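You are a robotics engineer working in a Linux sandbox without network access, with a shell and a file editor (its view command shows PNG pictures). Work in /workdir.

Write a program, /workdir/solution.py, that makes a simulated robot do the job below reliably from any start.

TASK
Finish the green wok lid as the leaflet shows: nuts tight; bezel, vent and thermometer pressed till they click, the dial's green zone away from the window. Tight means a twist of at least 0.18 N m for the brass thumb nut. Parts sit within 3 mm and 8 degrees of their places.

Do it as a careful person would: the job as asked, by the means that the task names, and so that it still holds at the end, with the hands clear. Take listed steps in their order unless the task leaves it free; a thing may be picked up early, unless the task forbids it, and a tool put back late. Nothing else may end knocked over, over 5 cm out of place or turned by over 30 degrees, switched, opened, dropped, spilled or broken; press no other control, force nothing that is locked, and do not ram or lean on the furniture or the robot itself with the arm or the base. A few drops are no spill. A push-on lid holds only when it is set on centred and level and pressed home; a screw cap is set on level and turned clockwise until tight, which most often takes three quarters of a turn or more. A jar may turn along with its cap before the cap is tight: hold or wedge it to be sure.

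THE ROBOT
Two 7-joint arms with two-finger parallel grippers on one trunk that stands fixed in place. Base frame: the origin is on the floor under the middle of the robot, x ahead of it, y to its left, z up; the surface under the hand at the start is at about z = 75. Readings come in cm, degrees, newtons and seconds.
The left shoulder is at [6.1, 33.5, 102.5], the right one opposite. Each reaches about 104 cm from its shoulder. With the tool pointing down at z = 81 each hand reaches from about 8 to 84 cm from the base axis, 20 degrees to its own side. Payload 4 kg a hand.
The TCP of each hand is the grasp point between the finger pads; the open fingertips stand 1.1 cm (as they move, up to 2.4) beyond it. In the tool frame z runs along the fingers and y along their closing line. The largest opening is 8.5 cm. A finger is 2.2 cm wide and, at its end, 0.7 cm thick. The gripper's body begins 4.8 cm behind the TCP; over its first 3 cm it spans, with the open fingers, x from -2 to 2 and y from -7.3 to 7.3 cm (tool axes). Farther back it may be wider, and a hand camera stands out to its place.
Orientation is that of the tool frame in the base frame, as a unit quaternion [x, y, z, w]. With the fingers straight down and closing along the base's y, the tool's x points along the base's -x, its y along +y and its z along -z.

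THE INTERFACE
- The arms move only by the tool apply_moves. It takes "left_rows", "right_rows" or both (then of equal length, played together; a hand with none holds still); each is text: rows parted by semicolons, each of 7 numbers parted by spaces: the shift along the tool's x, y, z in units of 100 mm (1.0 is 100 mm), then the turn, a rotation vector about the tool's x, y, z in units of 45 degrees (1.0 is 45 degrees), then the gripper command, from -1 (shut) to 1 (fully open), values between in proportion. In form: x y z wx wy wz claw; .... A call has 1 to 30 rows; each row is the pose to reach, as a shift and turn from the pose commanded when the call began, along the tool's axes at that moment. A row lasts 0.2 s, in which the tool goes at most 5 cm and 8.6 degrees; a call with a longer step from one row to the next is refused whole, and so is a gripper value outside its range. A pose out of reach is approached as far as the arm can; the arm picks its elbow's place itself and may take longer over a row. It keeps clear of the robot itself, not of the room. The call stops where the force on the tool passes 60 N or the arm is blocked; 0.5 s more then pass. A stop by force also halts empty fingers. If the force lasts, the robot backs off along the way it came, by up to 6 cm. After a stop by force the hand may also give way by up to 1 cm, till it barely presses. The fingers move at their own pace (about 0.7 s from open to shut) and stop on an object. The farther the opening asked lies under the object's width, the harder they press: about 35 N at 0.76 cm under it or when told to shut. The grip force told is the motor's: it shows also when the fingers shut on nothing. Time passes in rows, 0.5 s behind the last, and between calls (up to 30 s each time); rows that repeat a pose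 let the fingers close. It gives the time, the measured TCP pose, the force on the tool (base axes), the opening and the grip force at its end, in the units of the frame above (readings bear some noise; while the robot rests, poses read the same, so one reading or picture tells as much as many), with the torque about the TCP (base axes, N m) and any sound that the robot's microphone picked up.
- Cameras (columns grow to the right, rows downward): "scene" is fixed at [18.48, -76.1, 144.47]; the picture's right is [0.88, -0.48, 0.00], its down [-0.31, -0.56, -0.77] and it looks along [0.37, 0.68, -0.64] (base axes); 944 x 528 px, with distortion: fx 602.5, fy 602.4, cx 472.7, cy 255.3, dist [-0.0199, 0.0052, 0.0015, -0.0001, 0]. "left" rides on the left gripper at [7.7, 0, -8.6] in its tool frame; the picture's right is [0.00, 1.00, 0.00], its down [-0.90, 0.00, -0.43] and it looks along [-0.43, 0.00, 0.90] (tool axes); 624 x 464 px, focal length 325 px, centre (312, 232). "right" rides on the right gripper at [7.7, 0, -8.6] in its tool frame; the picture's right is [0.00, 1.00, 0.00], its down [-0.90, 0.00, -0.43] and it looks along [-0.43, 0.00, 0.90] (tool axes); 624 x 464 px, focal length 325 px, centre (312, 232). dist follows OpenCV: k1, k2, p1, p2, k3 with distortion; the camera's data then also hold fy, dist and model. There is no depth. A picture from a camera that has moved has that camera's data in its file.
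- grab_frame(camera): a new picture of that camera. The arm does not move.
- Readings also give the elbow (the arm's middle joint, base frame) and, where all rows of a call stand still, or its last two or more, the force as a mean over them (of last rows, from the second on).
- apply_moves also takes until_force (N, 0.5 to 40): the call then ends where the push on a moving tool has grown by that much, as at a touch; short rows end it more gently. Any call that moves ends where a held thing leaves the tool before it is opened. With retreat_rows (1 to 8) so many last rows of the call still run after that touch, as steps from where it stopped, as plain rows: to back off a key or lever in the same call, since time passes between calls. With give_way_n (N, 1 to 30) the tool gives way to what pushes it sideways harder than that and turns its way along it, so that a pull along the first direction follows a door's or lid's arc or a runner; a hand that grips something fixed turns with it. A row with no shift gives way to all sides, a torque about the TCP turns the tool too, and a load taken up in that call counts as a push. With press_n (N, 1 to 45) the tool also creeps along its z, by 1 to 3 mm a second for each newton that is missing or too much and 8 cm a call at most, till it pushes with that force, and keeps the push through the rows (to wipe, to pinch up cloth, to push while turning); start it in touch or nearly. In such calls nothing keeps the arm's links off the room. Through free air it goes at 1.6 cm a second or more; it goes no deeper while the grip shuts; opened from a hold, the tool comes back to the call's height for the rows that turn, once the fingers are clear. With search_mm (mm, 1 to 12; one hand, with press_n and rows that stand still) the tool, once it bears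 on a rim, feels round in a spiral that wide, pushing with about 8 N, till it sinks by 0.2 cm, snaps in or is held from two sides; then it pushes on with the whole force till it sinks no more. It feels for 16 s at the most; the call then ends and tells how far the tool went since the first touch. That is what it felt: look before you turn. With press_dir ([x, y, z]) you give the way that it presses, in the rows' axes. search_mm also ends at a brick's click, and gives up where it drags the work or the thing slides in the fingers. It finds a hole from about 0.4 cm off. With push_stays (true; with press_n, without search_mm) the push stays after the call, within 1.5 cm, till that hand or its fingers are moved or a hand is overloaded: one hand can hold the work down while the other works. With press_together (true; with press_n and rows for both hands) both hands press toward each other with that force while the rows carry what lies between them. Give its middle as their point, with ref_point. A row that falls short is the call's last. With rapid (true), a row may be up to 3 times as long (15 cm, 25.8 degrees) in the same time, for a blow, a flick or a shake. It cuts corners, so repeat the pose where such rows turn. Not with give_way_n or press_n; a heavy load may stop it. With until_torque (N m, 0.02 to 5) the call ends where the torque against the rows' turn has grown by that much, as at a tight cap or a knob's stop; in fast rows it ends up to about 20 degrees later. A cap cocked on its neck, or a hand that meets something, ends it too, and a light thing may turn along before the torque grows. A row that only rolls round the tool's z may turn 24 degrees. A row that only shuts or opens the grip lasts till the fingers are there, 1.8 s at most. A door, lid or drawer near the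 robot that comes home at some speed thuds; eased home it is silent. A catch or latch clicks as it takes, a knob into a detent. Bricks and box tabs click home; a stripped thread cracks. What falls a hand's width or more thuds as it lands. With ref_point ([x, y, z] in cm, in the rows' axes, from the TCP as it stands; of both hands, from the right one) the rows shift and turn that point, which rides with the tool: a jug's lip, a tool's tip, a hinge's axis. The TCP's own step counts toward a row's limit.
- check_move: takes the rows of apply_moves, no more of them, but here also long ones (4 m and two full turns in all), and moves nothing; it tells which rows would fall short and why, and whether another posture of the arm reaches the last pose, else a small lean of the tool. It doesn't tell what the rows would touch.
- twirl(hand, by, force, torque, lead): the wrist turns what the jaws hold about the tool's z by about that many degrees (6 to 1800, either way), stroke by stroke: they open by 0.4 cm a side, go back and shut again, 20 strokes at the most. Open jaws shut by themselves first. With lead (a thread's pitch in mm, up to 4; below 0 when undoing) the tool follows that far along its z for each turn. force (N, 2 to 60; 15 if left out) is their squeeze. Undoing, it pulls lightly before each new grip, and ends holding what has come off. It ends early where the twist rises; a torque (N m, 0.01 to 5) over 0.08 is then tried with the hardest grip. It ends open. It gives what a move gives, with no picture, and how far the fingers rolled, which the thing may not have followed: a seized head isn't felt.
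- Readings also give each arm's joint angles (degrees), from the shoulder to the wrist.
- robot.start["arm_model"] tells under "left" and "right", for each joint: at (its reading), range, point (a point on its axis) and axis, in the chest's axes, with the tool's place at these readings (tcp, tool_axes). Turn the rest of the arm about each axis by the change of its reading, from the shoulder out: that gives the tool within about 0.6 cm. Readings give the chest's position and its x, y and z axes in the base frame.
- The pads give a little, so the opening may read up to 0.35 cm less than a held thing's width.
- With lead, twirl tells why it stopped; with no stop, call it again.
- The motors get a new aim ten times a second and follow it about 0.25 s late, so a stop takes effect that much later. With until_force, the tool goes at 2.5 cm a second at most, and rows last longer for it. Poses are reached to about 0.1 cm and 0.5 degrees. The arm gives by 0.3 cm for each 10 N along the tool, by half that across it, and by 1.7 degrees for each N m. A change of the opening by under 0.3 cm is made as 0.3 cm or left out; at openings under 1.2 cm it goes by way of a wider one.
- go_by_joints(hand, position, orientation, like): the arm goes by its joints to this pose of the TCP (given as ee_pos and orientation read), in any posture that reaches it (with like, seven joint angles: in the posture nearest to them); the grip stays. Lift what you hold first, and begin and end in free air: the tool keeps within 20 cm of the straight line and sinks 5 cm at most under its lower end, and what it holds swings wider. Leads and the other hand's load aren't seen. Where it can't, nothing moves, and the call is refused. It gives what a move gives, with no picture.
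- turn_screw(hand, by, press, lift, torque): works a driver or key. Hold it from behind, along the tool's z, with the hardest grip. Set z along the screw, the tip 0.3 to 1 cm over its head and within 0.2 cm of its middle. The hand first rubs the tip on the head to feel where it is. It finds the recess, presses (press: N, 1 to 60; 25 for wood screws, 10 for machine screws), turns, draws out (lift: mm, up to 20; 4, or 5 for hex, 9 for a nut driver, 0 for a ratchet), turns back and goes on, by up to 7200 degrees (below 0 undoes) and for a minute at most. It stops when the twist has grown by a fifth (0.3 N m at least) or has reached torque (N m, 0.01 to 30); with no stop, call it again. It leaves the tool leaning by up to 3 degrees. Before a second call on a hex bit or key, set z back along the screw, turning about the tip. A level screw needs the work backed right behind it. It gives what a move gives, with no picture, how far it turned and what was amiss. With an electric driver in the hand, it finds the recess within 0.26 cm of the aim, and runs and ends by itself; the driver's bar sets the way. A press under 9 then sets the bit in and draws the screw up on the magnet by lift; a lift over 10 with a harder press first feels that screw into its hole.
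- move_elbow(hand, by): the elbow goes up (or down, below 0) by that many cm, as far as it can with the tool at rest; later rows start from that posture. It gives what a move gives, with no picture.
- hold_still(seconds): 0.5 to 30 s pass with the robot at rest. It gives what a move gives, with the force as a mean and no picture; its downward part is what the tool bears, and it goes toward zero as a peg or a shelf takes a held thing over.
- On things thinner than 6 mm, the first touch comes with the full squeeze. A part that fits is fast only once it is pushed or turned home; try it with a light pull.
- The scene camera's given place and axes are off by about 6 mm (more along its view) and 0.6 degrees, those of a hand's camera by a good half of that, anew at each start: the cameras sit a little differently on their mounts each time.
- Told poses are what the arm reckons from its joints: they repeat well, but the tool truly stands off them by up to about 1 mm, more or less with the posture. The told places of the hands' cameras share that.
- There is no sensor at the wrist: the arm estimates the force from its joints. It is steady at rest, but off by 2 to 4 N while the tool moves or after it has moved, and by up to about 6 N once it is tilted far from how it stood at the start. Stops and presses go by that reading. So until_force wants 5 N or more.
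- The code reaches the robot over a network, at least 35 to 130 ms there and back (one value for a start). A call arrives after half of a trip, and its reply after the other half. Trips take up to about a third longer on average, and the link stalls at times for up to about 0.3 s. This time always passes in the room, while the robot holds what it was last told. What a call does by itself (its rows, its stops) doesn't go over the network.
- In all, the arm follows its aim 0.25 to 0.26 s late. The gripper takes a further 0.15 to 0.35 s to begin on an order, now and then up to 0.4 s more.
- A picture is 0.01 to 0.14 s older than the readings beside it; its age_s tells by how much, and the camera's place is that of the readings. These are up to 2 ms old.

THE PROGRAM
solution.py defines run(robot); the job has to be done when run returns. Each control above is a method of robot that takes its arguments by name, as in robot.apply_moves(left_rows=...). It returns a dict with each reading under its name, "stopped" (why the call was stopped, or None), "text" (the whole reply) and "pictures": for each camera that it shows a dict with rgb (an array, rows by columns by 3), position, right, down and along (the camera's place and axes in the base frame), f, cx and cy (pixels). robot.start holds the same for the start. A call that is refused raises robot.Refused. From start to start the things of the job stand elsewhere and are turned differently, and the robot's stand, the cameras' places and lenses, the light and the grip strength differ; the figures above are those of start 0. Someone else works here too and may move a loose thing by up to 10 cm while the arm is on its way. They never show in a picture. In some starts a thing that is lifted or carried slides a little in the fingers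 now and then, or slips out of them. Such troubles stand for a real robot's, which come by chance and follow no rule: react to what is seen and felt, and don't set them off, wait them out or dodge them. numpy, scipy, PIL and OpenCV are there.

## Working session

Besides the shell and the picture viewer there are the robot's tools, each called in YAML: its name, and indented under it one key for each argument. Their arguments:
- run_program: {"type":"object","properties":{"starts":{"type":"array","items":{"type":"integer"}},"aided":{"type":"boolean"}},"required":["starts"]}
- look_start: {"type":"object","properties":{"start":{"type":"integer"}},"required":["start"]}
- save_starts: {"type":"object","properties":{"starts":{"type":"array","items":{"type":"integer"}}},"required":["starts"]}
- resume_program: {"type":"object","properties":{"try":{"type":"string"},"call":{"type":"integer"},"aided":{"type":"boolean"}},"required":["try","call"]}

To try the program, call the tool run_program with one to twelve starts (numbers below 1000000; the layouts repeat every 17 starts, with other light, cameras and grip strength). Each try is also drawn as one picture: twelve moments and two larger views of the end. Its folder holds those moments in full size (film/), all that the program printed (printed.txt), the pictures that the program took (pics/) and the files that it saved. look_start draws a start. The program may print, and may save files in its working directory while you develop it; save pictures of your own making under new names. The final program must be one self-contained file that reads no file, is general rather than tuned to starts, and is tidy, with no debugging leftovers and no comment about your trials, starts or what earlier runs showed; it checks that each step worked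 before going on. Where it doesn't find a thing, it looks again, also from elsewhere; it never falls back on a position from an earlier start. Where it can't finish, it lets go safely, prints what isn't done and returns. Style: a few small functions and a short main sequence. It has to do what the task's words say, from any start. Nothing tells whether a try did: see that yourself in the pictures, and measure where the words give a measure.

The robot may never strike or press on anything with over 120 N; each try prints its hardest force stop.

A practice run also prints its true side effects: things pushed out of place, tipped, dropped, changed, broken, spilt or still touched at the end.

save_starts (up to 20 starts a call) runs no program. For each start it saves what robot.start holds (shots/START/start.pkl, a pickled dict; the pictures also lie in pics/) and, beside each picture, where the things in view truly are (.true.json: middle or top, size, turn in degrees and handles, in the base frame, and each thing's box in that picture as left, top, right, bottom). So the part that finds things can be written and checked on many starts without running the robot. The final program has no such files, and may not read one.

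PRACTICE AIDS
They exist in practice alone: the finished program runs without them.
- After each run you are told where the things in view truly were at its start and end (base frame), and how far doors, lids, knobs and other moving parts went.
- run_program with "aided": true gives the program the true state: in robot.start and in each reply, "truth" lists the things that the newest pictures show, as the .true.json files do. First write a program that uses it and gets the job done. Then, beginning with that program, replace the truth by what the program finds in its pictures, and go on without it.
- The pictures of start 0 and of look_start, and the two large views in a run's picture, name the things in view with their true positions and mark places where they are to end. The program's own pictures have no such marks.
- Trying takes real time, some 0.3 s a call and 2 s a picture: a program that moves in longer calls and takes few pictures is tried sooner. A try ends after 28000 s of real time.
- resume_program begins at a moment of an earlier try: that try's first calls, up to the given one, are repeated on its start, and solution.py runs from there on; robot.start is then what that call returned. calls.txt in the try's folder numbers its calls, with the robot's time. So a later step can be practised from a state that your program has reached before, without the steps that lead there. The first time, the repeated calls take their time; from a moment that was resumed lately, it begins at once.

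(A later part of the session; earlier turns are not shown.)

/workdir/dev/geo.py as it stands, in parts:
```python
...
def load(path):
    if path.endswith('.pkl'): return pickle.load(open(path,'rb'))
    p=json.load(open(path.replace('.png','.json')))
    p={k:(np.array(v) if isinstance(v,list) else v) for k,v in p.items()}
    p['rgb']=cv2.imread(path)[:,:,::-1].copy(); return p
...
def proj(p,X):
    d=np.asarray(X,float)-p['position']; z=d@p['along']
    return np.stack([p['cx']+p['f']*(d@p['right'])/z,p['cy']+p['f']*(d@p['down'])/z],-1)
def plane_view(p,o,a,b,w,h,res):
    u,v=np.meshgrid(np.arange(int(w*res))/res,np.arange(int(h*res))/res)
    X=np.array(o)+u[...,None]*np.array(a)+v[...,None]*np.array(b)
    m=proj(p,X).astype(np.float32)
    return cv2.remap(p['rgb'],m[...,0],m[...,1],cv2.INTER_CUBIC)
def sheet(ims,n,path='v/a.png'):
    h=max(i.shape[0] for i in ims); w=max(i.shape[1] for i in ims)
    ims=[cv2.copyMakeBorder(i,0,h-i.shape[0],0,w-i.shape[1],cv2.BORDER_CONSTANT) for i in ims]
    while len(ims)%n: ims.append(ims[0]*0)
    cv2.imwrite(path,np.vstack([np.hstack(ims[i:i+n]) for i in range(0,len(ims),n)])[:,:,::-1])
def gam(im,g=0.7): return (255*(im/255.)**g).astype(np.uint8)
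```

```bash
cd /workdir; cat runs/005_start3/printed.txt | cut -c1-200 | head -52
```

```text
dict_keys(['stopped', 'text', 'taken', 'truth', 'pictures'])
right 40 -20 [66.692 -6.752 94.077] [-0.022 -0.038  0.053] [16.3, 46.5, -29.7, 64.8, 41.5, 65.4, 110.9] 62.247778871650134 5.4
right 90 0 [70.389 -9.658 94.244] [ 0.011 -0.012 -0.024] [15.8, 64.0, -26.2, 21.0, 23.8, 97.0, 87.0] 72.20416149321957 7.8
right 130 20 [ 67.422 -14.381  92.633] [ 0.018 -0.009 -0.053] [-6.0, 48.2, -31.0, 65.0, 6.4, 60.6, 55.4] 61.82363527415149 10.0
skip 180 -5
right 180 20 [ 63.082 -10.326  92.633] [ 0.038 -0.024  0.067] [16.9, 34.3, -7.1, 85.8, 5.9, 39.9, -3.9] 54.40671216375267 12.4
right 180 40 [ 59.309 -11.846  90.   ] [-0.099  0.016  0.   ] [22.1, 27.8, 1.0, 117.7, 8.5, -5.4, -8.1] 39.16193620703273 14.3
right 180 20 [ 62.026 -10.751 102.569] [-0.036 -0.019 -0.049] [14.6, 27.9, -11.2, 77.7, 7.1, 54.8, -4.7] 57.67235398363494 16.4
right 230 20 [63.399 -4.395 92.633] [0.081 0.035 0.007] [39.8, 43.8, 10.3, 67.2, 11.7, 59.8, -66.1] 61.823635274151485 18.8
right 270 0 [68.811 -5.742 94.244] [-0.021 -0.058 -0.014] [25.1, 62.1, 9.4, 22.4, -8.1, 96.0, -89.7] 72.20416149321956 21.3
right 320 -20 [ 68.161 -10.399  94.077] [0.059 0.029 0.053] [17.3, 43.3, 9.2, 65.4, -25.4, 60.8, -118.9] 62.24777887165015 23.7
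STOP stopped in row 18 (right hand): the force on the tool changed by as much as was asked; the commanded pose now lies on the row's line, as far along as the tool got
touch 8.5 8.52 (np.float64(76.07), np.float64(2.2)) 76.08 [ 0.6 -0.6  2. ] 36.1
STOP stopped in row 14 (right hand): the force on the tool changed by as much as was asked; the commanded pose now lies on the row's line, as far along as the tool got
touch 6 6.04 (np.float64(76.86), np.float64(1.8)) 76.86 [-1.   0.7  1.3] 42.6
STOP stopped in row 13 (right hand): the force on the tool changed by as much as was asked; the commanded pose now lies on the row's line, as far along as the tool got
touch 4.6 4.64 (np.float64(77.16), np.float64(2.1)) 77.16 [-0.9 -0.1  1.8] 48.9
STOP stopped in row 11 (right hand): the force on the tool changed by as much as was asked; the commanded pose now lies on the row's line, as far along as the tool got
touch 3.4 3.44 (np.float64(77.29), np.float64(2.5)) 77.29 [0.3 0.8 1.8] 54.9
STOP stopped in row 11 (right hand): the force on the tool changed by as much as was asked; the commanded pose now lies on the row's line, as far along as the tool got
touch 2.4 2.44 (np.float64(77.37), np.float64(1.8)) 77.37 [ 0.5 -0.7  1.4] 60.9
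STOP stopped in row 10 (right hand): the force on the tool changed by as much as was asked; the commanded pose now lies on the row's line, as far along as the tool got
touch 0 0.0 (np.float64(77.38), np.float64(2.1)) 77.38 [ 1.3 -0.2  1.8] 66.6
time: 66.6
left_ee_pos: [40.03, 44.98, 100.02]
left_orientation: [-0.706, 0.708, -0.001, -0.001]
left_contact_force: [1.9, 0.8, -0.7]
left_mean force: [1.96, 0.74, -0.76]
left_torque: [-0.49, 0.22, 0.02]
left_opening: 8.52
left_grasp_force: 0.1
left_joint angles: [-32.3, 10.9, -15.0, 103.7, 2.9, 65.8, 106.5]
left_elbow: [12.3, 37.6, 143.78]
right_ee_pos: [36.04, -35.97, 77.38]
right_orientation: [1.0, 0.0, 0.0, 0.0]
right_contact_force: [1.3, -0.2, 1.8]
right_mean force: [1.43, -0.17, 1.81]
right_torque: [0.1, 0.16, 0.05]
right_opening: 0.0
right_grasp_force: 25.5
right_joint angles: [-10.0, 31.2, -5.4, 133.1, 10.1, 16.0, -4.2]
right_elbow: [27.29, -37.3, 138.52]
right joints allow a turn about the tool's z of: [250.0, -250.0]
chest position: [0.0, -0.01, 102.51]
chest axes: [[1.0, 0.0, 0.0], [0.0, 1.0, 0.0], [0.0, 0.0, 1.0]]
[0.05, 0, 0] [ 0.13 -0.04 -0.01] [ 0.13 -0.04 -0.01] [-0.3 -1.1  0.9]
[0.05, 0, 0] [-0.01  0.    0.  ] [-0.01  0.01  0.  ] [-0.4 -1.2  0.8]
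[-0.1, 0, 0] [-0.11  0.05 -0.02] [-0.1   0.04 -0.02] [0.  0.8 0.3]
[0, 0.1, 0] [0.03 0.1  0.01] [0.02 0.09 0.  ] [ 0.8 -0.6  1.6]
[0, -0.03, 0] [0. 0. 0.] [0. 0. 0.] [ 0.7 -0.5  1.5]
[0, 0, -0.1] [-0.01  0.02 -0.1 ] [-0.01  0.02 -0.09] [ 1.  -0.4  2.1]
[0, 0, 0.1] [ 0.02 -0.04  0.13] [ 0.02 -0.04  0.11] [ 0.  -0.2  2.4]
```

```bash
cd /workdir; python3 - <<'E'
import sys; sys.path.insert(0,'dev')
from geo import *
ims=[load(f'runs/005_start3/fing_right{w}.pkl')['rgb'] for w in (8.5,4.6,2.4)]
ims=[gam(i) for i in ims]
ims+=[load(f'runs/005_start3/lid_right{k}.pkl')['rgb'] for k in (1,3,4)]
sheet(ims,3)
p=load('runs/004_start0/leaf.pkl')
b=np.array([-15,0,-26.3]);b/=np.linalg.norm(b)
o=np.array([101,6.9-29,101.3])+b*(22)
im=plane_view(p,o,[0,-1,0],b,8,7.6,90)
cv2.imwrite('v/b.png',gam(im)[:,:,::-1])
E
```

```text
(no output)
```

View /workdir/v/a.png

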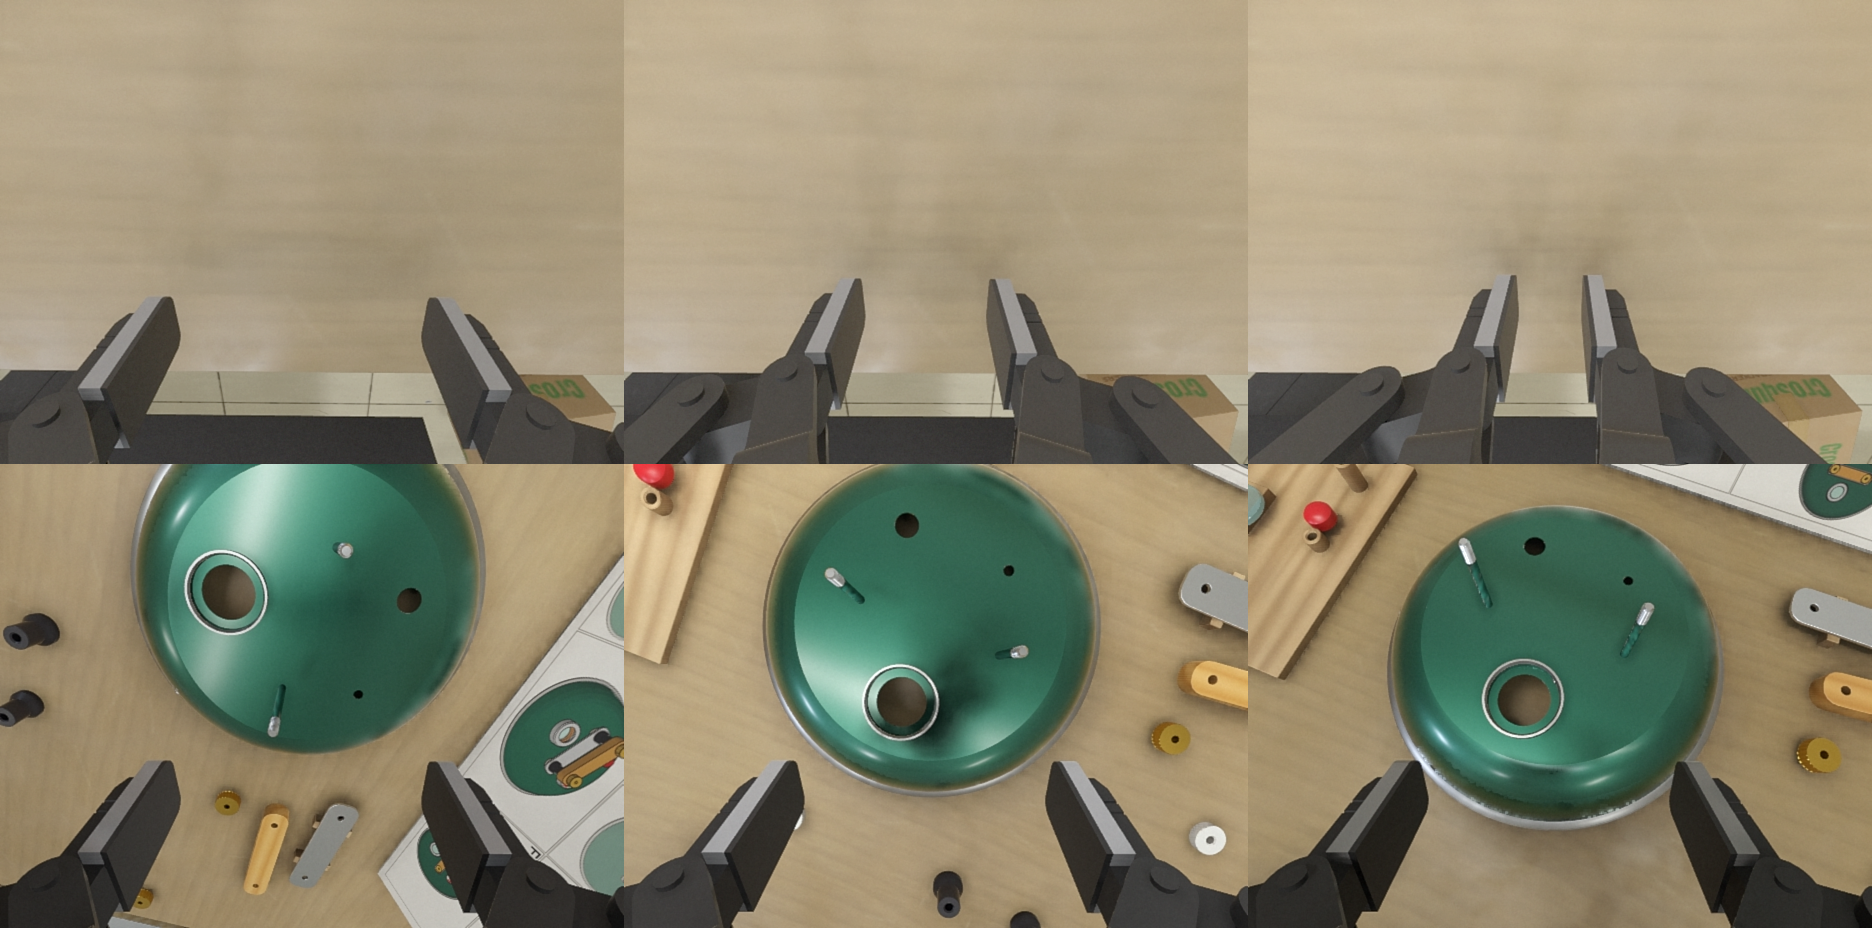

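View /workdir/v/b.png

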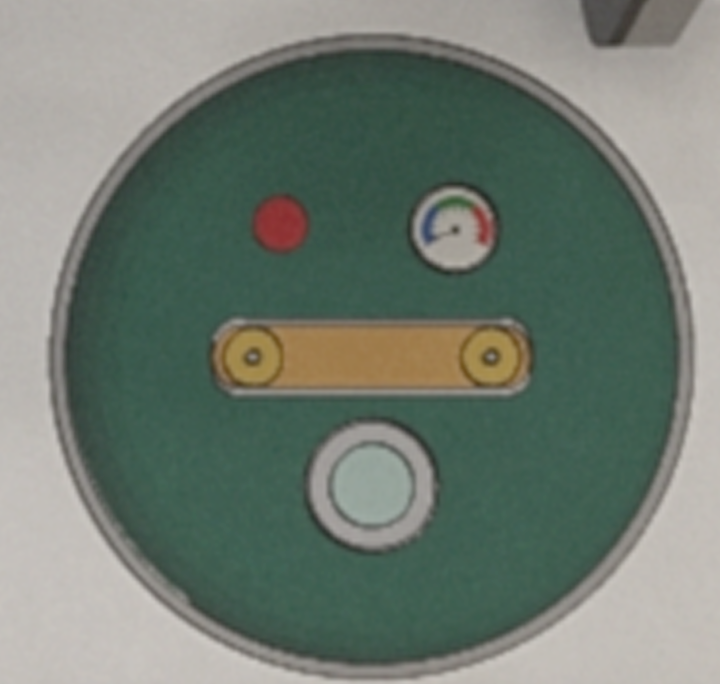

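```bash
cd /workdir; cat > dev/lidba.py <<'E'
import sys; sys.path.insert(0,'dev')
from geo import *
import glob
from scipy.optimize import least_squares
from scipy.spatial.transform import Rotation as Rot
np.set_printoptions(precision=3, suppress=True, linewidth=150)
rings={'co':[0,-5.6,5.5,2.65],'ci':[0,-5.6,5.5,2.38],'wh':[0,-5.6,4.6,1.75],'vent':[-4,5.8,4.6,.75],'th':[3.6,5.6,4.6,.33],'rim':[0,0,.2,13.85],'flat':[0,0,4.6,10.],'s1':[-5.2,0,10.9,.27],'s2':[5.2,0,10.9,.27]}
runs={'005_start3':[69.6,-7.7,75,-89],'005_start7':[49.2,.8,75,92]}
V=[]
for k,(r,pose) in enumerate(runs.items()):
    for s,side in enumerate(('left','right')):
        for f in sorted(glob.glob(f'runs/{r}/lid_{side}*.pkl')):
            p=load(f); p['k']=k; p['c']=2*k+s; p['f32']=cv2.GaussianBlur(p['rgb'].astype(np.float32),(0,0),.6); p['name']=f; V.append(p)
names=list(rings)
def unpack(x): return x[:8].reshape(2,4), x[8:32].reshape(4,6), x[32:].reshape(-1,4)
def project(p,cam,X):
    A=np.c_[p['right'],p['down'],p['along']]; pos=p['position']+A@cam[:3]; A=A@Rot.from_rotvec(cam[3:],degrees=True).as_matrix()
    d=(X-pos)@A; return d[:,:2]/d[:,2:]*p['f']+[p['cx'],p['cy']]
def pts(pose,ring,a):
    c,s=np.cos(np.radians(pose[3])),np.sin(np.radians(pose[3]))
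    L=np.c_[ring[0]+ring[3]*np.cos(a),ring[1]+ring[3]*np.sin(a),np.full(len(a),ring[2])]
    return L@np.array([[c,s,0],[-s,c,0],[0,0,1]])+pose[:3]
def measure(x,reach,use):
    P,C,Rg=unpack(x); obs=[]
    for p in V:
        for j,n in enumerate(names):
            if n not in use: continue
            a=np.linspace(0,2*np.pi,int(np.clip(Rg[j,3]*25,16,70)),endpoint=False)
            u=project(p,C[p['c']],pts(P[p['k']],Rg[j],a)); t=project(p,C[p['c']],pts(P[p['k']],Rg[j],a+.01))-u
            nr=np.c_[t[:,1],-t[:,0]]; nr/=np.linalg.norm(nr,axis=1)[:,None]
            ce=project(p,C[p['c']],pts(P[p['k']],Rg[j]*[1,1,1,0],a[:1])); nr*=np.sign(((u-ce)*nr).sum(1))[:,None]
            s=np.arange(-reach-1,reach+1.01,.5); m=(u[:,None]+nr[:,None]*s[None,:,None]).astype(np.float32)
            pr=cv2.remap(p['f32'],m[...,0],m[...,1],cv2.INTER_CUBIC)
            d=pr[:,2:]-pr[:,:-2]; ss=s[1:-1]
            g={'co':-d[...,0],'ci':d[...,0],'vent':d[...,1],'th':d[...,1],'wh':d[...,1]-d[...,0],'s1':-d[...,0],'s2':-d[...,0],'rim':d[...,0]-d[...,2]}.get(n,np.linalg.norm(d,axis=2))
            i=(g*np.exp(-.5*(ss/reach)**2))[:,1:-1].argmax(1)+1; ar=np.arange(len(i))
            l,c,r=g[ar,i-1],g[ar,i],g[ar,i+1]; off=ss[i]+.25*(l-r)/np.minimum(l-2*c+r,-1e-6)
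            ok=(c>=l)&(c>=r)&(c>4)&(u[:,1]>3)&(u[:,0]>3)&(u[:,0]<620)&((u[:,1]<285)|((abs(u[:,0]-312)<100)&(u[:,1]<440)))
            if ok.sum(): obs.append((p,j,a[ok],(u+nr*off[:,None])[ok],nr[ok]))
    return obs
x0=np.r_[np.array(list(runs.values())).ravel(),np.zeros(24),np.array(list(rings.values()),float).ravel()]
def res(x,obs):
    P,C,Rg=unpack(x)
    return [((project(p,C[p['c']],pts(P[p['k']],Rg[j],a))-u)*n).sum(1) for p,j,a,u,n in obs]
def solve(x,reach,use,gs):
    obs=measure(x,reach,use)
    sg=np.r_[[.3,.3,.003,1]*2,[.3,.3,.3,.5,.5,.5]*4,np.full(len(names)*4,gs)]
    for n,idx in (('co',0),('co',1)): pass
    sg[32]=.001; sg[32+names.index('rim')*4]=.001; sg[33+names.index('rim')*4]=.001
    for it in range(3):
        f=lambda x:np.concatenate(res(x,obs)); r=f(x)
        J=np.array([(f(x+e*1e-4)-r)/1e-4 for e in np.eye(len(x))]).T
        w=1/(1+(r/(reach*.25))**2)
        x=x-np.linalg.solve(J.T@(J*w[:,None])+np.diag(1/sg**2),J.T@(w*r)+(x-x0)/sg**2)
    return x,obs
x=x0.copy()
for reach,use,gs in [(10,['vent','th'],.3),(6,['vent','th'],.3),(5,['vent','th','co','ci'],.3),(4,names,.3),(3,names,.3),(2,names,.3),(2,names,.3)]:
    x,obs=solve(x,reach,use,gs); print(np.median(abs(np.concatenate(res(x,obs)))))
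P,C,Rg=unpack(x); print(P);print(C)
R=res(x,obs)
for j,n in enumerate(names): print(n,Rg[j],np.median(abs(np.concatenate([r for r,o in zip(R,obs) if o[1]==j]))).round(2))
for p in V:
    oo=[(r,o) for r,o in zip(R,obs) if o[0] is p and names[o[1]] in ('co','ci','vent','th')]
    r=np.concatenate([a for a,_ in oo]); n=np.concatenate([o[4] for _,o in oo]); print(p['name'][9:],np.linalg.lstsq(n,r)[0].round(2),end='; ')
ims=[]
for p in (V[2],V[11]):
    im=cv2.resize(p['rgb'],None,fx=2.5,fy=2.5,interpolation=cv2.INTER_CUBIC)
    for j in range(len(names)):
        for u in project(p,C[p['c']],pts(P[p['k']],Rg[j],np.linspace(0,6.28,int(10+Rg[j,3]*10)))): cv2.circle(im,tuple(np.round((u+.5)*2.5-.5).astype(int)),1,(255,0,255),-1)
    ims.append(im[:900,330:1230])
sheet(ims,2)
E
time python3 dev/lidba.py
```

```text
0.7391068177135776
0.3968727769794758
0.4326178593763388
0.4479008433620192
0.3649761035535131
0.275255749279983
0.2633861392771153
[[ 69.6    -7.744  75.001 -88.882]
 [ 49.119   0.893  74.999  92.422]]
[[ 0.281 -0.257  0.3   -0.282 -0.104  0.282]
 [ 0.307 -0.272  0.984 -0.231  0.559 -1.65 ]
 [-0.06   0.646  0.445 -0.067  0.012  0.127]
 [-0.301 -0.324 -0.188  0.095  0.64  -1.587]]
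co [ 0.    -5.584  5.087  2.653] 0.18
ci [ 0.    -5.586  5.083  2.482] 0.19
wh [ 0.002 -5.586  4.352  1.775] 0.22
vent [-4.179  5.71   4.311  0.804] 0.33
th [3.391 5.624 4.387 0.351] 0.3
rim [ 0.     0.     0.159 13.963] 0.39
flat [ 0.01  -0.013  4.784 10.097] 0.61
s1 [-5.238 -0.029 10.782  0.226] 0.69
s2 [ 5.219 -0.064 10.873  0.21 ] 0.53
start3/lid_left0.pkl [ 1.15 -0.71]; start3/lid_left1.pkl [0.12 0.1 ]; start3/lid_left2.pkl [-0.04  0.13]; start3/lid_left3.pkl [-0.3  -0.21]; start3/lid_left4.pkl [ 0.2  -0.11]; start3/lid_left5.pkl [0.08 0.12]; start3/lid_left6.pkl [-0.07 -0.07]; start3/lid_right0.pkl [0.04 0.18]; start3/lid_right1.pkl [ 0.   -0.15]; start3/lid_right2.pkl [0.18 0.38]; start3/lid_right3.pkl [0.05 0.06]; start3/lid_right4.pkl [-0.4   0.34]; start3/lid_right5.pkl [-0.02 -0.07]; start3/lid_right6.pkl [-0.12 -0.2 ]; start3/lid_right7.pkl [-0.13 -0.26]; start3/lid_right8.pkl [ 0.37 -0.43]; start7/lid_left0.pkl [-1.69  0.02]; start7/lid_left1.pkl [-0.66 -0.14]; start7/lid_left2.pkl [0.06 0.2 ]; start7/lid_left3.pkl [-0.33 -0.31]; start7/lid_left4.pkl [ 0.51 -0.05]; start7/lid_left5.pkl [0.97 0.2 ]; start7/lid_left6.pkl [ 0.06 -0.2 ]; start7/lid_left7.pkl [0.8 0.2]; start7/lid_left8.pkl [-0.04  0.07]; start7/lid_left9.pkl [-0.42 -0.03]; start7/lid_right0.pkl [-0.13  0.14]; start7/lid_right1.pkl [-0.09 -0.06]; start7/lid_right2.pkl [ 0.06 -0.06]; start7/lid_right3.pkl [-0.51 -0.04]; start7/lid_right4.pkl [ 0.42 -0.35]; start7/lid_right5.pkl [ 0.59 -0.5 ]; start7/lid_right6.pkl [0.15 0.1 ]; start7/lid_right7.pkl [-0.07  0.03]; start7/lid_right8.pkl [0.11 0.15]; start7/lid_right9.pkl [0.14 0.44]; 
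real	0m13.796s
user	0m15.763s
sys	0m0.232s
```

View /workdir/v/a.png

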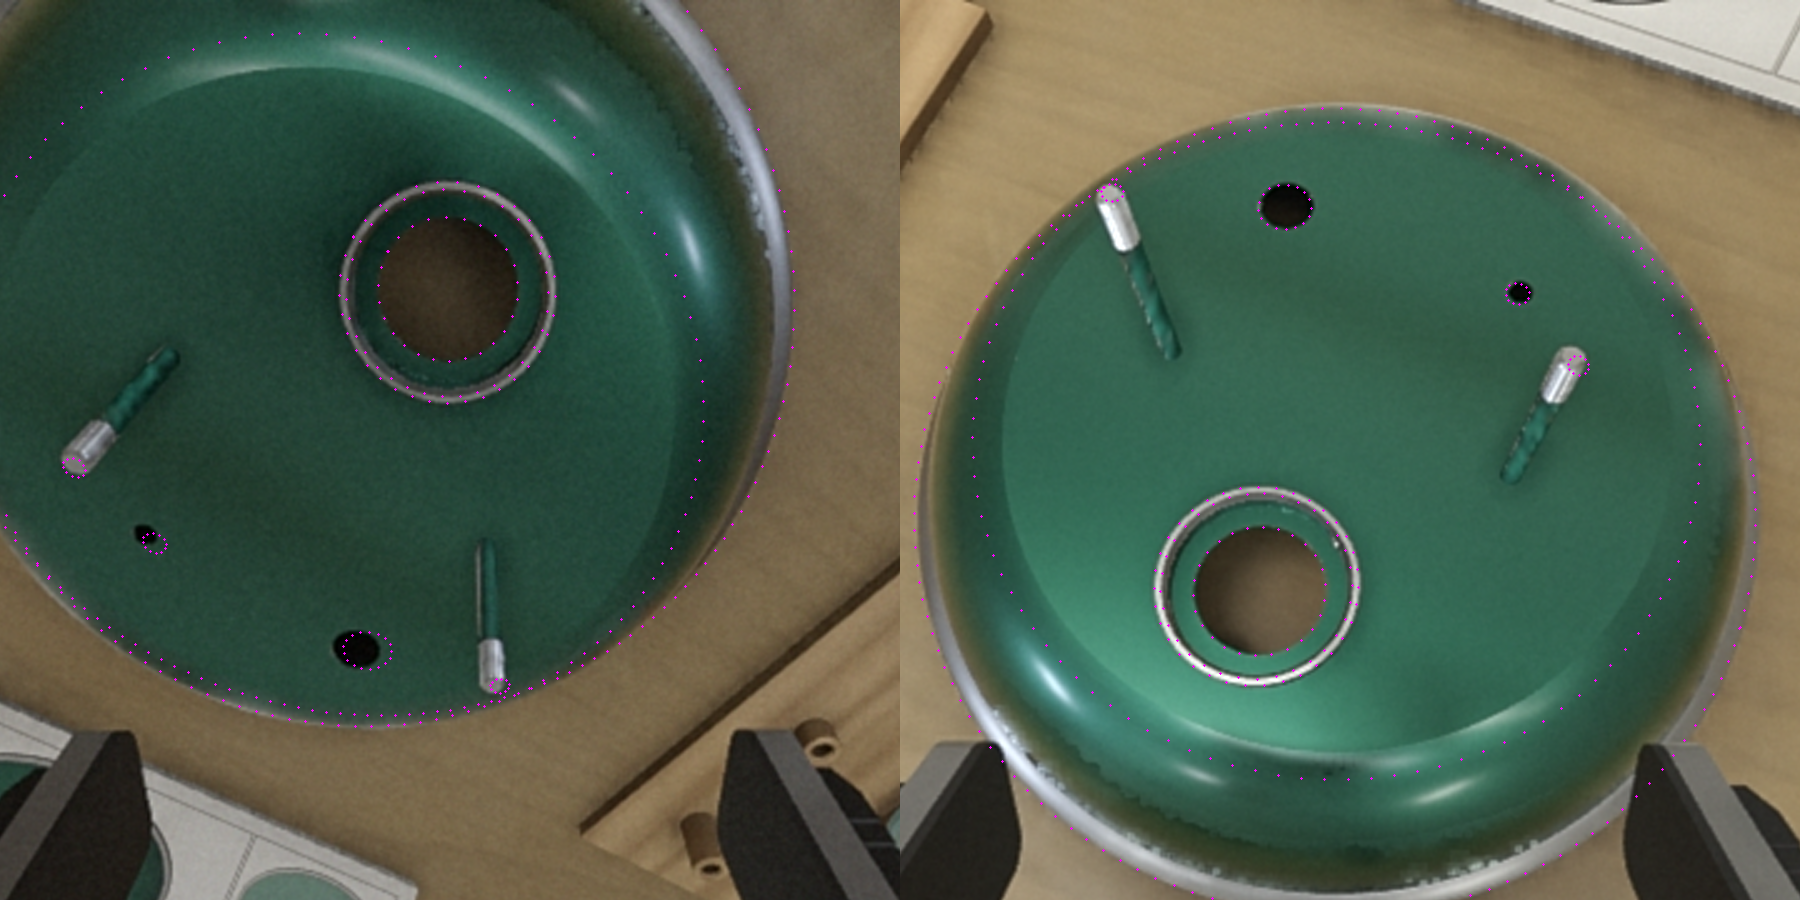

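```bash
cd /workdir; python3 - <<'E'
s=open('dev/lidba.py').read()
s=s.replace("rings={'co':[0,-5.6,5.5,2.65],'ci':[0,-5.6,5.5,2.38],'wh':[0,-5.6,4.6,1.75],'vent':[-4,5.8,4.6,.75],'th':[3.6,5.6,4.6,.33],'rim':[0,0,.2,13.85],'flat':[0,0,4.6,10.]","rings={'co':[0,-5.6,5.2,2.65],'ci':[0,-5.6,5.2,2.45],'wh':[0,-5.6,4.4,1.8],'vent':[-4,5.8,4.4,.8],'th':[3.6,5.6,4.4,.35],'rim':[0,0,.2,13.85],'flat':[0,0,4.4,9.3]")
s=s.replace("x=x0.copy()\n","""x=x0.copy()
cen=[]
for p in V:
    P,C,Rg=unpack(x)
    for n in ('vent','th','wh'):
        j=names.index(n); u=project(p,C[p['c']],pts(P[p['k']],Rg[j]*[1,1,1,0],np.zeros(1)))[0]
        f=p['f32']; m=(f[...,0]+6>f[...,1]*.85).astype(np.uint8)
        k,lab,st,ce=cv2.connectedComponentsWithStats(m)
        r=Rg[j,3]*325/np.linalg.norm(P[p['k'],:3]+[0,0,4]-p['position'])
        c=[i for i in range(1,k) if .5<st[i,4]/(3.14*r*r)<1.6 and np.linalg.norm(ce[i]-u)<20 and st[i,4]>.6*st[i,2]*st[i,3]]
        if len(c)==1: cen.append((p,j,ce[c[0]]))
print(len(cen))
def f(y):
    P,C,Rg=unpack(np.r_[y,x0[32:]])
    return np.r_[np.concatenate([project(p,C[p['c']],pts(P[p['k']],Rg[j]*[1,1,1,0],np.zeros(1)))[0]-u for p,j,u in cen]),(y-x0[:32])/np.r_[[.3,.3,.003,1]*2,[.3,.3,.3,.5,.5,.5]*4]*.5]
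o=least_squares(f,x[:32],loss='soft_l1'); x[:32]=o.x; print(np.median(abs(o.fun)),unpack(x)[:2])
""").replace("(10,['vent','th'],.3),(6,['vent','th'],.3),(5,['vent','th','co','ci'],.3),(4,names,.3)","(3,['vent','th','wh'],.3),(4,names,.3)")
open('dev/lidba.py','w').write(s)
E
python3 dev/lidba.py | sed 's/start.\/lid_//g'
```

```text
77
0.4214131277166189 (array([[ 69.591,  -7.704,  75.   , -88.472],
       [ 49.133,   0.876,  74.998,  92.307]]), array([[ 0.219, -0.178,  0.21 , -0.16 ,  0.159, -1.124],
       [ 0.335, -0.208,  0.835, -0.172,  0.288, -0.669],
       [-0.045,  0.756,  0.314,  0.123,  0.088, -0.204],
       [-0.195, -0.216, -0.288,  0.348,  0.107, -0.364]]))
0.4327044673272945
0.45921986874398035
0.4073462401932365
0.337219061462661
0.3290133547962213
[[ 69.593  -7.711  75.003 -88.735]
 [ 49.129   0.87   74.997  92.554]]
[[ 0.204 -0.285  0.216 -0.374  0.028 -0.288]
 [ 0.327 -0.242  0.937 -0.188  0.469 -1.448]
 [-0.038  0.696  0.409  0.048  0.012  0.069]
 [-0.289 -0.31  -0.264  0.109  0.563 -1.402]]
co [ 0.    -5.589  5.096  2.66 ] 0.23
ci [ 0.    -5.591  5.092  2.487] 0.23
wh [ 0.002 -5.595  4.345  1.78 ] 0.29
vent [-4.117  5.757  4.314  0.806] 0.43
th [3.478 5.628 4.356 0.349] 0.37
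rim [-0.     0.     0.168 13.98 ] 0.36
flat [-0.033  0.005  4.424  9.476] 0.44
s1 [-5.225  0.003 10.795  0.227] 0.65
s2 [ 5.177  0.003 10.841  0.24 ] 0.74
left0.pkl [0.58 0.09]; left1.pkl [1.32 0.45]; left2.pkl [1.74 0.48]; left3.pkl [-0.23  0.38]; left4.pkl [0.1  0.38]; left5.pkl [-0.17 -0.25]; left6.pkl [ 0.02 -0.41]; right0.pkl [0.04 0.21]; right1.pkl [-0.03 -0.1 ]; right2.pkl [0.18 0.38]; right3.pkl [0.08 0.04]; right4.pkl [-0.45  0.31]; right5.pkl [ 0.06 -0.  ]; right6.pkl [-0.1  -0.22]; right7.pkl [-0.12 -0.28]; right8.pkl [ 0.3  -0.46]; left0.pkl [-1.71  0.33]; left1.pkl [-1.15 -0.18]; left2.pkl [-0.26 -0.09]; left3.pkl [-0.29 -0.43]; left4.pkl [ 0.62 -0.3 ]; left5.pkl [0.91 0.06]; left6.pkl [ 0.02 -0.07]; left7.pkl [0.92 0.28]; left8.pkl [0.01 0.49]; left9.pkl [-0.89  0.13]; right0.pkl [0.03 0.2 ]; right1.pkl [ 0.03 -0.05]; right2.pkl [ 0.12 -0.07]; right3.pkl [-0.55  0.  ]; right4.pkl [ 0.37 -0.33]; right5.pkl [ 0.56 -0.49]; right6.pkl [0.2  0.15]; right7.pkl [-0.13  0.17]; right8.pkl [0.1  0.38]; right9.pkl [0.22 0.68]; 
```

```bash
cd /workdir; python3 - <<'E'
import pickle
for i in range(17):
    s=pickle.load(open(f'shots/{i}/start.pkl','rb'))
    print(i,[(c,{k:v for k,v in s['pictures'][c].items() if k not in ('rgb','position','right','down','along','age_s')}) for c in ('left','right')], s['left_ee_pos'], s['right_ee_pos'], s['left_joint angles'][6], s['right_joint angles'][6], s['chest position'])
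E
```

```text
0 [('left', {'f': 324.8, 'cx': 312.0, 'cy': 232.0}), ('right', {'f': 324.8, 'cx': 312.0, 'cy': 232.0})] [44.63, 10.87, 105.31] [42.58, -17.4, 106.17] 139.2 144.3 [0.01, -0.01, 102.47]
1 [('left', {'f': 324.8, 'cx': 312.0, 'cy': 232.0}), ('right', {'f': 324.8, 'cx': 312.0, 'cy': 232.0})] [53.24, 11.04, 100.99] [43.22, -33.04, 105.76] 141.5 135.8 [0.01, 0.01, 102.47]
2 [('left', {'f': 324.8, 'cx': 312.0, 'cy': 232.0}), ('right', {'f': 324.8, 'cx': 312.0, 'cy': 232.0})] [43.7, 14.2, 105.35] [50.51, -20.14, 103.47] 143.7 143.1 [-0.0, -0.02, 102.47]
3 [('left', {'f': 324.8, 'cx': 312.0, 'cy': 232.0}), ('right', {'f': 324.8, 'cx': 312.0, 'cy': 232.0})] [49.78, 21.74, 101.56] [41.76, -19.19, 111.82] 151.3 147.7 [0.0, -0.01, 102.51]
4 [('left', {'f': 324.8, 'cx': 312.0, 'cy': 232.0}), ('right', {'f': 324.8, 'cx': 312.0, 'cy': 232.0})] [49.71, 22.03, 104.17] [44.18, -12.83, 112.02] 152.5 143.2 [0.01, 0.0, 102.49]
5 [('left', {'f': 324.8, 'cx': 312.0, 'cy': 232.0}), ('right', {'f': 324.8, 'cx': 312.0, 'cy': 232.0})] [46.76, 27.77, 103.81] [53.02, -11.88, 101.6] 166.1 143.1 [-0.01, -0.0, 102.49]
6 [('left', {'f': 324.8, 'cx': 312.0, 'cy': 232.0}), ('right', {'f': 324.8, 'cx': 312.0, 'cy': 232.0})] [46.34, 28.41, 102.69] [44.99, -9.42, 110.46] 158.8 142.4 [-0.01, -0.01, 102.48]
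7 [('left', {'f': 324.8, 'cx': 312.0, 'cy': 232.0}), ('right', {'f': 324.8, 'cx': 312.0, 'cy': 232.0})] [44.33, 12.15, 110.59] [50.84, -19.22, 104.75] 143.5 145.6 [0.0, 0.0, 102.48]
8 [('left', {'f': 324.8, 'cx': 312.0, 'cy': 232.0}), ('right', {'f': 324.8, 'cx': 312.0, 'cy': 232.0})] [52.55, 14.04, 101.11] [47.14, -26.99, 103.7] 141.4 141.9 [0.02, 0.0, 102.47]
9 [('left', {'f': 324.8, 'cx': 312.0, 'cy': 232.0}), ('right', {'f': 324.8, 'cx': 312.0, 'cy': 232.0})] [43.77, 14.12, 105.9] [47.38, -26.67, 103.18] 140.0 141.1 [-0.01, 0.03, 102.48]
10 [('left', {'f': 324.8, 'cx': 312.0, 'cy': 232.0}), ('right', {'f': 324.8, 'cx': 312.0, 'cy': 232.0})] [44.78, 10.45, 107.97] [43.34, -32.85, 105.32] 142.2 138.3 [0.01, -0.01, 102.48]
11 [('left', {'f': 324.8, 'cx': 312.0, 'cy': 232.0}), ('right', {'f': 324.8, 'cx': 312.0, 'cy': 232.0})] [43.25, 15.57, 108.99] [46.75, -27.76, 103.45] 141.2 141.7 [-0.02, 0.01, 102.47]
12 [('left', {'f': 324.8, 'cx': 312.0, 'cy': 232.0}), ('right', {'f': 324.8, 'cx': 312.0, 'cy': 232.0})] [48.13, 25.17, 102.18] [43.63, -14.49, 110.14] 160.5 145.6 [0.0, 0.01, 102.49]
13 [('left', {'f': 324.8, 'cx': 312.0, 'cy': 232.0}), ('right', {'f': 324.8, 'cx': 312.0, 'cy': 232.0})] [49.81, 21.75, 103.76] [47.18, -27.04, 109.13] 153.5 140.1 [0.0, -0.0, 102.47]
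14 [('left', {'f': 324.8, 'cx': 312.0, 'cy': 232.0}), ('right', {'f': 324.8, 'cx': 312.0, 'cy': 232.0})] [50.23, 20.72, 102.34] [41.49, -19.89, 108.17] 143.1 142.9 [-0.01, 0.01, 102.46]
15 [('left', {'f': 324.8, 'cx': 312.0, 'cy': 232.0}), ('right', {'f': 324.8, 'cx': 312.0, 'cy': 232.0})] [43.09, 16.04, 109.34] [40.61, -21.59, 108.55] 145.3 140.7 [0.0, 0.0, 102.49]
16 [('left', {'f': 324.8, 'cx': 312.0, 'cy': 232.0}), ('right', {'f': 324.8, 'cx': 312.0, 'cy': 232.0})] [42.97, 16.42, 105.76] [46.83, -27.55, 103.14] 147.0 141.4 [0.01, -0.01, 102.49]
```

```bash
cd /workdir; cat > dev/lidba2.py <<'E'
exec(open('dev/lidba.py').read().split("def f(y):")[0])
# centroids + stud tips, free geometry, optional intrinsics
def run(intr, show=False):
    def un(y): return y[:8].reshape(2,4), y[8:32].reshape(4,6), y[32:41].reshape(3,3), y[41:].reshape(4,4)
    idx={names.index(n):i for i,n in enumerate(('vent','th','wh'))}
    y0=np.r_[x0[:32],np.array([rings[n][:3] for n in ('vent','th','wh')]).ravel(),np.zeros(16)]
    sg=np.r_[[.05,.05,.003,.5]*2,[.3,.3,.3,.5,.5,.5]*4,[.2]*9,np.tile(intr,4)]
    def r(y):
        P,C,G,I=un(y); out=[]
        for p,j,u in cen:
            v=project(p,C[p['c']],pts(P[p['k']],np.r_[G[idx[j]],0],np.zeros(1)))[0]-[312,232]; i=I[p['c']]
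            out.append(v*(1+i[0]+i[1]*(v@v)/325**2)+[312,232]+i[2:]-u)
        return np.array(out)
    o=least_squares(lambda y:np.r_[r(y).ravel(),.3*(y-y0)/sg],y0,loss='soft_l1',f_scale=.5)
    print(intr,np.median(abs(r(o.x))),r(o.x).std()); [print(a) for a in un(o.x)]
    if show:
        for (p,j,u),e in zip(cen,r(o.x)): print(p['name'][14:-4],names[j],e.round(1),end='; ')
run([1e-6]*4,True); run([.02,.03,3,3])
E
python3 dev/lidba2.py
```

```text
77
[1e-06, 1e-06, 1e-06, 1e-06] 0.394829900755866 2.0067049238350463
[[ 69.574  -7.655  75.001 -88.858]
 [ 49.175   0.844  74.999  92.031]]
[[ 0.113 -0.351  0.354 -0.5    0.413 -1.487]
 [ 0.339 -0.344  1.114 -0.31   0.408 -1.332]
 [-0.024  0.63   0.699  0.048  0.179 -0.753]
 [-0.181 -0.356  0.058  0.195  0.21  -0.983]]
[[-4.016  5.696  4.355]
 [ 3.503  5.601  4.432]
 [ 0.105 -5.531  4.123]]
[[ 0. -0.  0. -0.]
 [ 0.  0. -0.  0.]
 [ 0.  0. -0.  0.]
 [-0.  0.  0.  0.]]
3/lid_left1 wh [3.4 0.5]; 3/lid_left2 th [ 2.8 -0.5]; 3/lid_left2 wh [3.2 0.4]; 3/lid_left3 vent [-1.2 -0.2]; 3/lid_left3 wh [-0.9  1. ]; 3/lid_left4 vent [0.  0.4]; 3/lid_left4 th [0.1 0.6]; 3/lid_left5 vent [-0.4 -0.8]; 3/lid_left5 th [-0.2 -0.7]; 3/lid_left6 vent [-0.2 -0.5]; 3/lid_left6 th [-0.2 -0.1]; 3/lid_left6 wh [0.2 0.1]; 3/lid_right0 vent [-18.5  13. ]; 3/lid_right1 vent [ 0.1 -0.1]; 3/lid_right1 wh [0.2 0.6]; 3/lid_right2 vent [-0.7  0.6]; 3/lid_right2 th [0.3 0.6]; 3/lid_right3 vent [-0.1  0.4]; 3/lid_right3 th [0.6 0.3]; 3/lid_right4 vent [-0.4  0.2]; 3/lid_right4 wh [-0.   1.2]; 3/lid_right5 vent [0.  0.2]; 3/lid_right5 th [0.1 0. ]; 3/lid_right5 wh [ 0.  -0.7]; 3/lid_right6 vent [-0.1 -0. ]; 3/lid_right6 th [-0.2 -0.6]; 3/lid_right6 wh [ 0.5 -1.3]; 3/lid_right7 vent [ 0.7 -0.6]; 3/lid_right7 th [-0.3 -0.5]; 3/lid_right7 wh [-0.1 -0.3]; 3/lid_right8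 th [-0.  -0.3]; 3/lid_right8 wh [ 0.2 -0.9]; 7/lid_left0 th [-4.1  0.1]; 7/lid_left1 wh [-1.6 -0.4]; 7/lid_left2 vent [-0.8 -0.1]; 7/lid_left2 th [-0.8 -0.3]; 7/lid_left2 wh [-0.4 -0.4]; 7/lid_left3 vent [-0.2 -0.7]; 7/lid_left3 th [-0.3 -0.2]; 7/lid_left3 wh [-0.7 -0.9]; 7/lid_left4 vent [1.1 0.6]; 7/lid_left4 th [ 0.5 -0.4]; 7/lid_left4 wh [ 0.8 -0.1]; 7/lid_left5 vent [1.2 0.2]; 7/lid_left5 th [ 1.2 -0.2]; 7/lid_left5 wh [1.1 0.4]; 7/lid_left6 vent [-0.  -0.1]; 7/lid_left6 th [ 0.  -0.5]; 7/lid_left6 wh [0. 0.]; 7/lid_left7 vent [1.6 0.7]; 7/lid_left7 wh [1.6 0.8]; 7/lid_left8 vent [0.5 0.4]; 7/lid_left8 th [0.2 0.3]; 7/lid_left8 wh [0.4 1.4]; 7/lid_left9 vent [-0.5 -0.3]; 7/lid_left9 th [-1.6  0.1]; 7/lid_left9 wh [-1.   0.4]; 7/lid_right0 vent [0.2 0.2]; 7/lid_right0 th [1.  0.2]; 7/lid_right1 vent [ 0.2 -1. ]; 7/lid_right1 wh [ 1.1 -0.2]; 7/lid_right2 vent [ 0.2 -0.5]; 7/lid_right2 wh [ 0.3 -0.8]; 7/lid_right3 wh [-0.7 -0.3]; 7/lid_right4 vent [-0.   0.4]; 7/lid_right4 th [-0.3 -0.8]; 7/lid_right4 wh [-0.1 -0.7]; 7/lid_right5 vent [ 0.4 -1.5]; 7/lid_right5 wh [ 0.3 -0.6]; 7/lid_right6 vent [-0.2  0. ]; 7/lid_right6 wh [0.  0.1]; 7/lid_right7 vent [-0.4  0.3]; 7/lid_right7 th [-0.9  0.7]; 7/lid_right7 wh [-1.1  0.7]; 7/lid_right8 vent [-0.1  1.1]; 7/lid_right8 wh [-1.   1.6]; 7/lid_right9 wh [1.  1.6]; [0.02, 0.03, 3, 3] 0.4035004860210307 1.945432462013348
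[[ 69.572  -7.652  75.001 -89.056]
 [ 49.18    0.85   74.999  92.164]]
[[ 0.3   -0.226  0.381 -0.002  0.119 -1.186]
 [ 0.346 -0.194  0.568  0.138  0.233 -0.923]
 [-0.04   0.688  0.261 -0.153 -0.433 -0.734]
 [-0.154 -0.412  0.2    0.166  0.497 -0.858]]
[[-3.903  5.586  4.338]
 [ 3.44   5.464  4.39 ]
 [ 0.079 -5.398  4.132]]
[[ 0.045 -0.077  0.9    0.622]
 [ 0.048  0.025 -0.242  1.27 ]
 [ 0.036  0.033 -3.889  3.714]
 [ 0.015  0.022  2.175  1.03 ]]
```

```bash
cd /workdir; cat > dev/fing.py <<'E'
import sys; sys.path.insert(0,'dev')
from geo import *
from scipy.spatial.transform import Rotation as Rot
np.set_printoptions(precision=3, suppress=True, linewidth=150)
ims=[]
for f in ('005_start3/fing_right8.5','005_start7/fing_left8.5'):
    p=load(f'runs/{f}.pkl'); R=p['R']
    print(R.T@(p['position']-p['p']),R.T@p['right'],R.T@p['down'],R.T@p['along'],p['w'])
    im=gam(p['rgb'],.6)
    for x0 in (55,400):
        c=cv2.resize(im[285:464,x0:x0+150],None,fx=3,fy=3,interpolation=cv2.INTER_CUBIC)
        for sg in (-1,1):
            for X in [(x,sg*y,z) for x in (-1.1,1.1) for y in (4.25,4.95) for z in (1.1,-2.7)]:
                u=proj(p,p['p']+R@X); cv2.circle(c,tuple(np.round((u-[x0,285]+.5)*3-.5).astype(int)),2,(255,0,255),-1)
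        ims.append(c)
sheet(ims,4)
E
python3 dev/fing.py
```

```text
[ 7.69   0.081 -8.59 ] [-0.001  1.     0.002] [-0.903  0.    -0.43 ] [-0.43  -0.002  0.903] 8.52
[ 7.891 -0.074 -8.473] [0.002 1.    0.001] [-0.902  0.002 -0.431] [-0.431 -0.     0.902] 8.52
```

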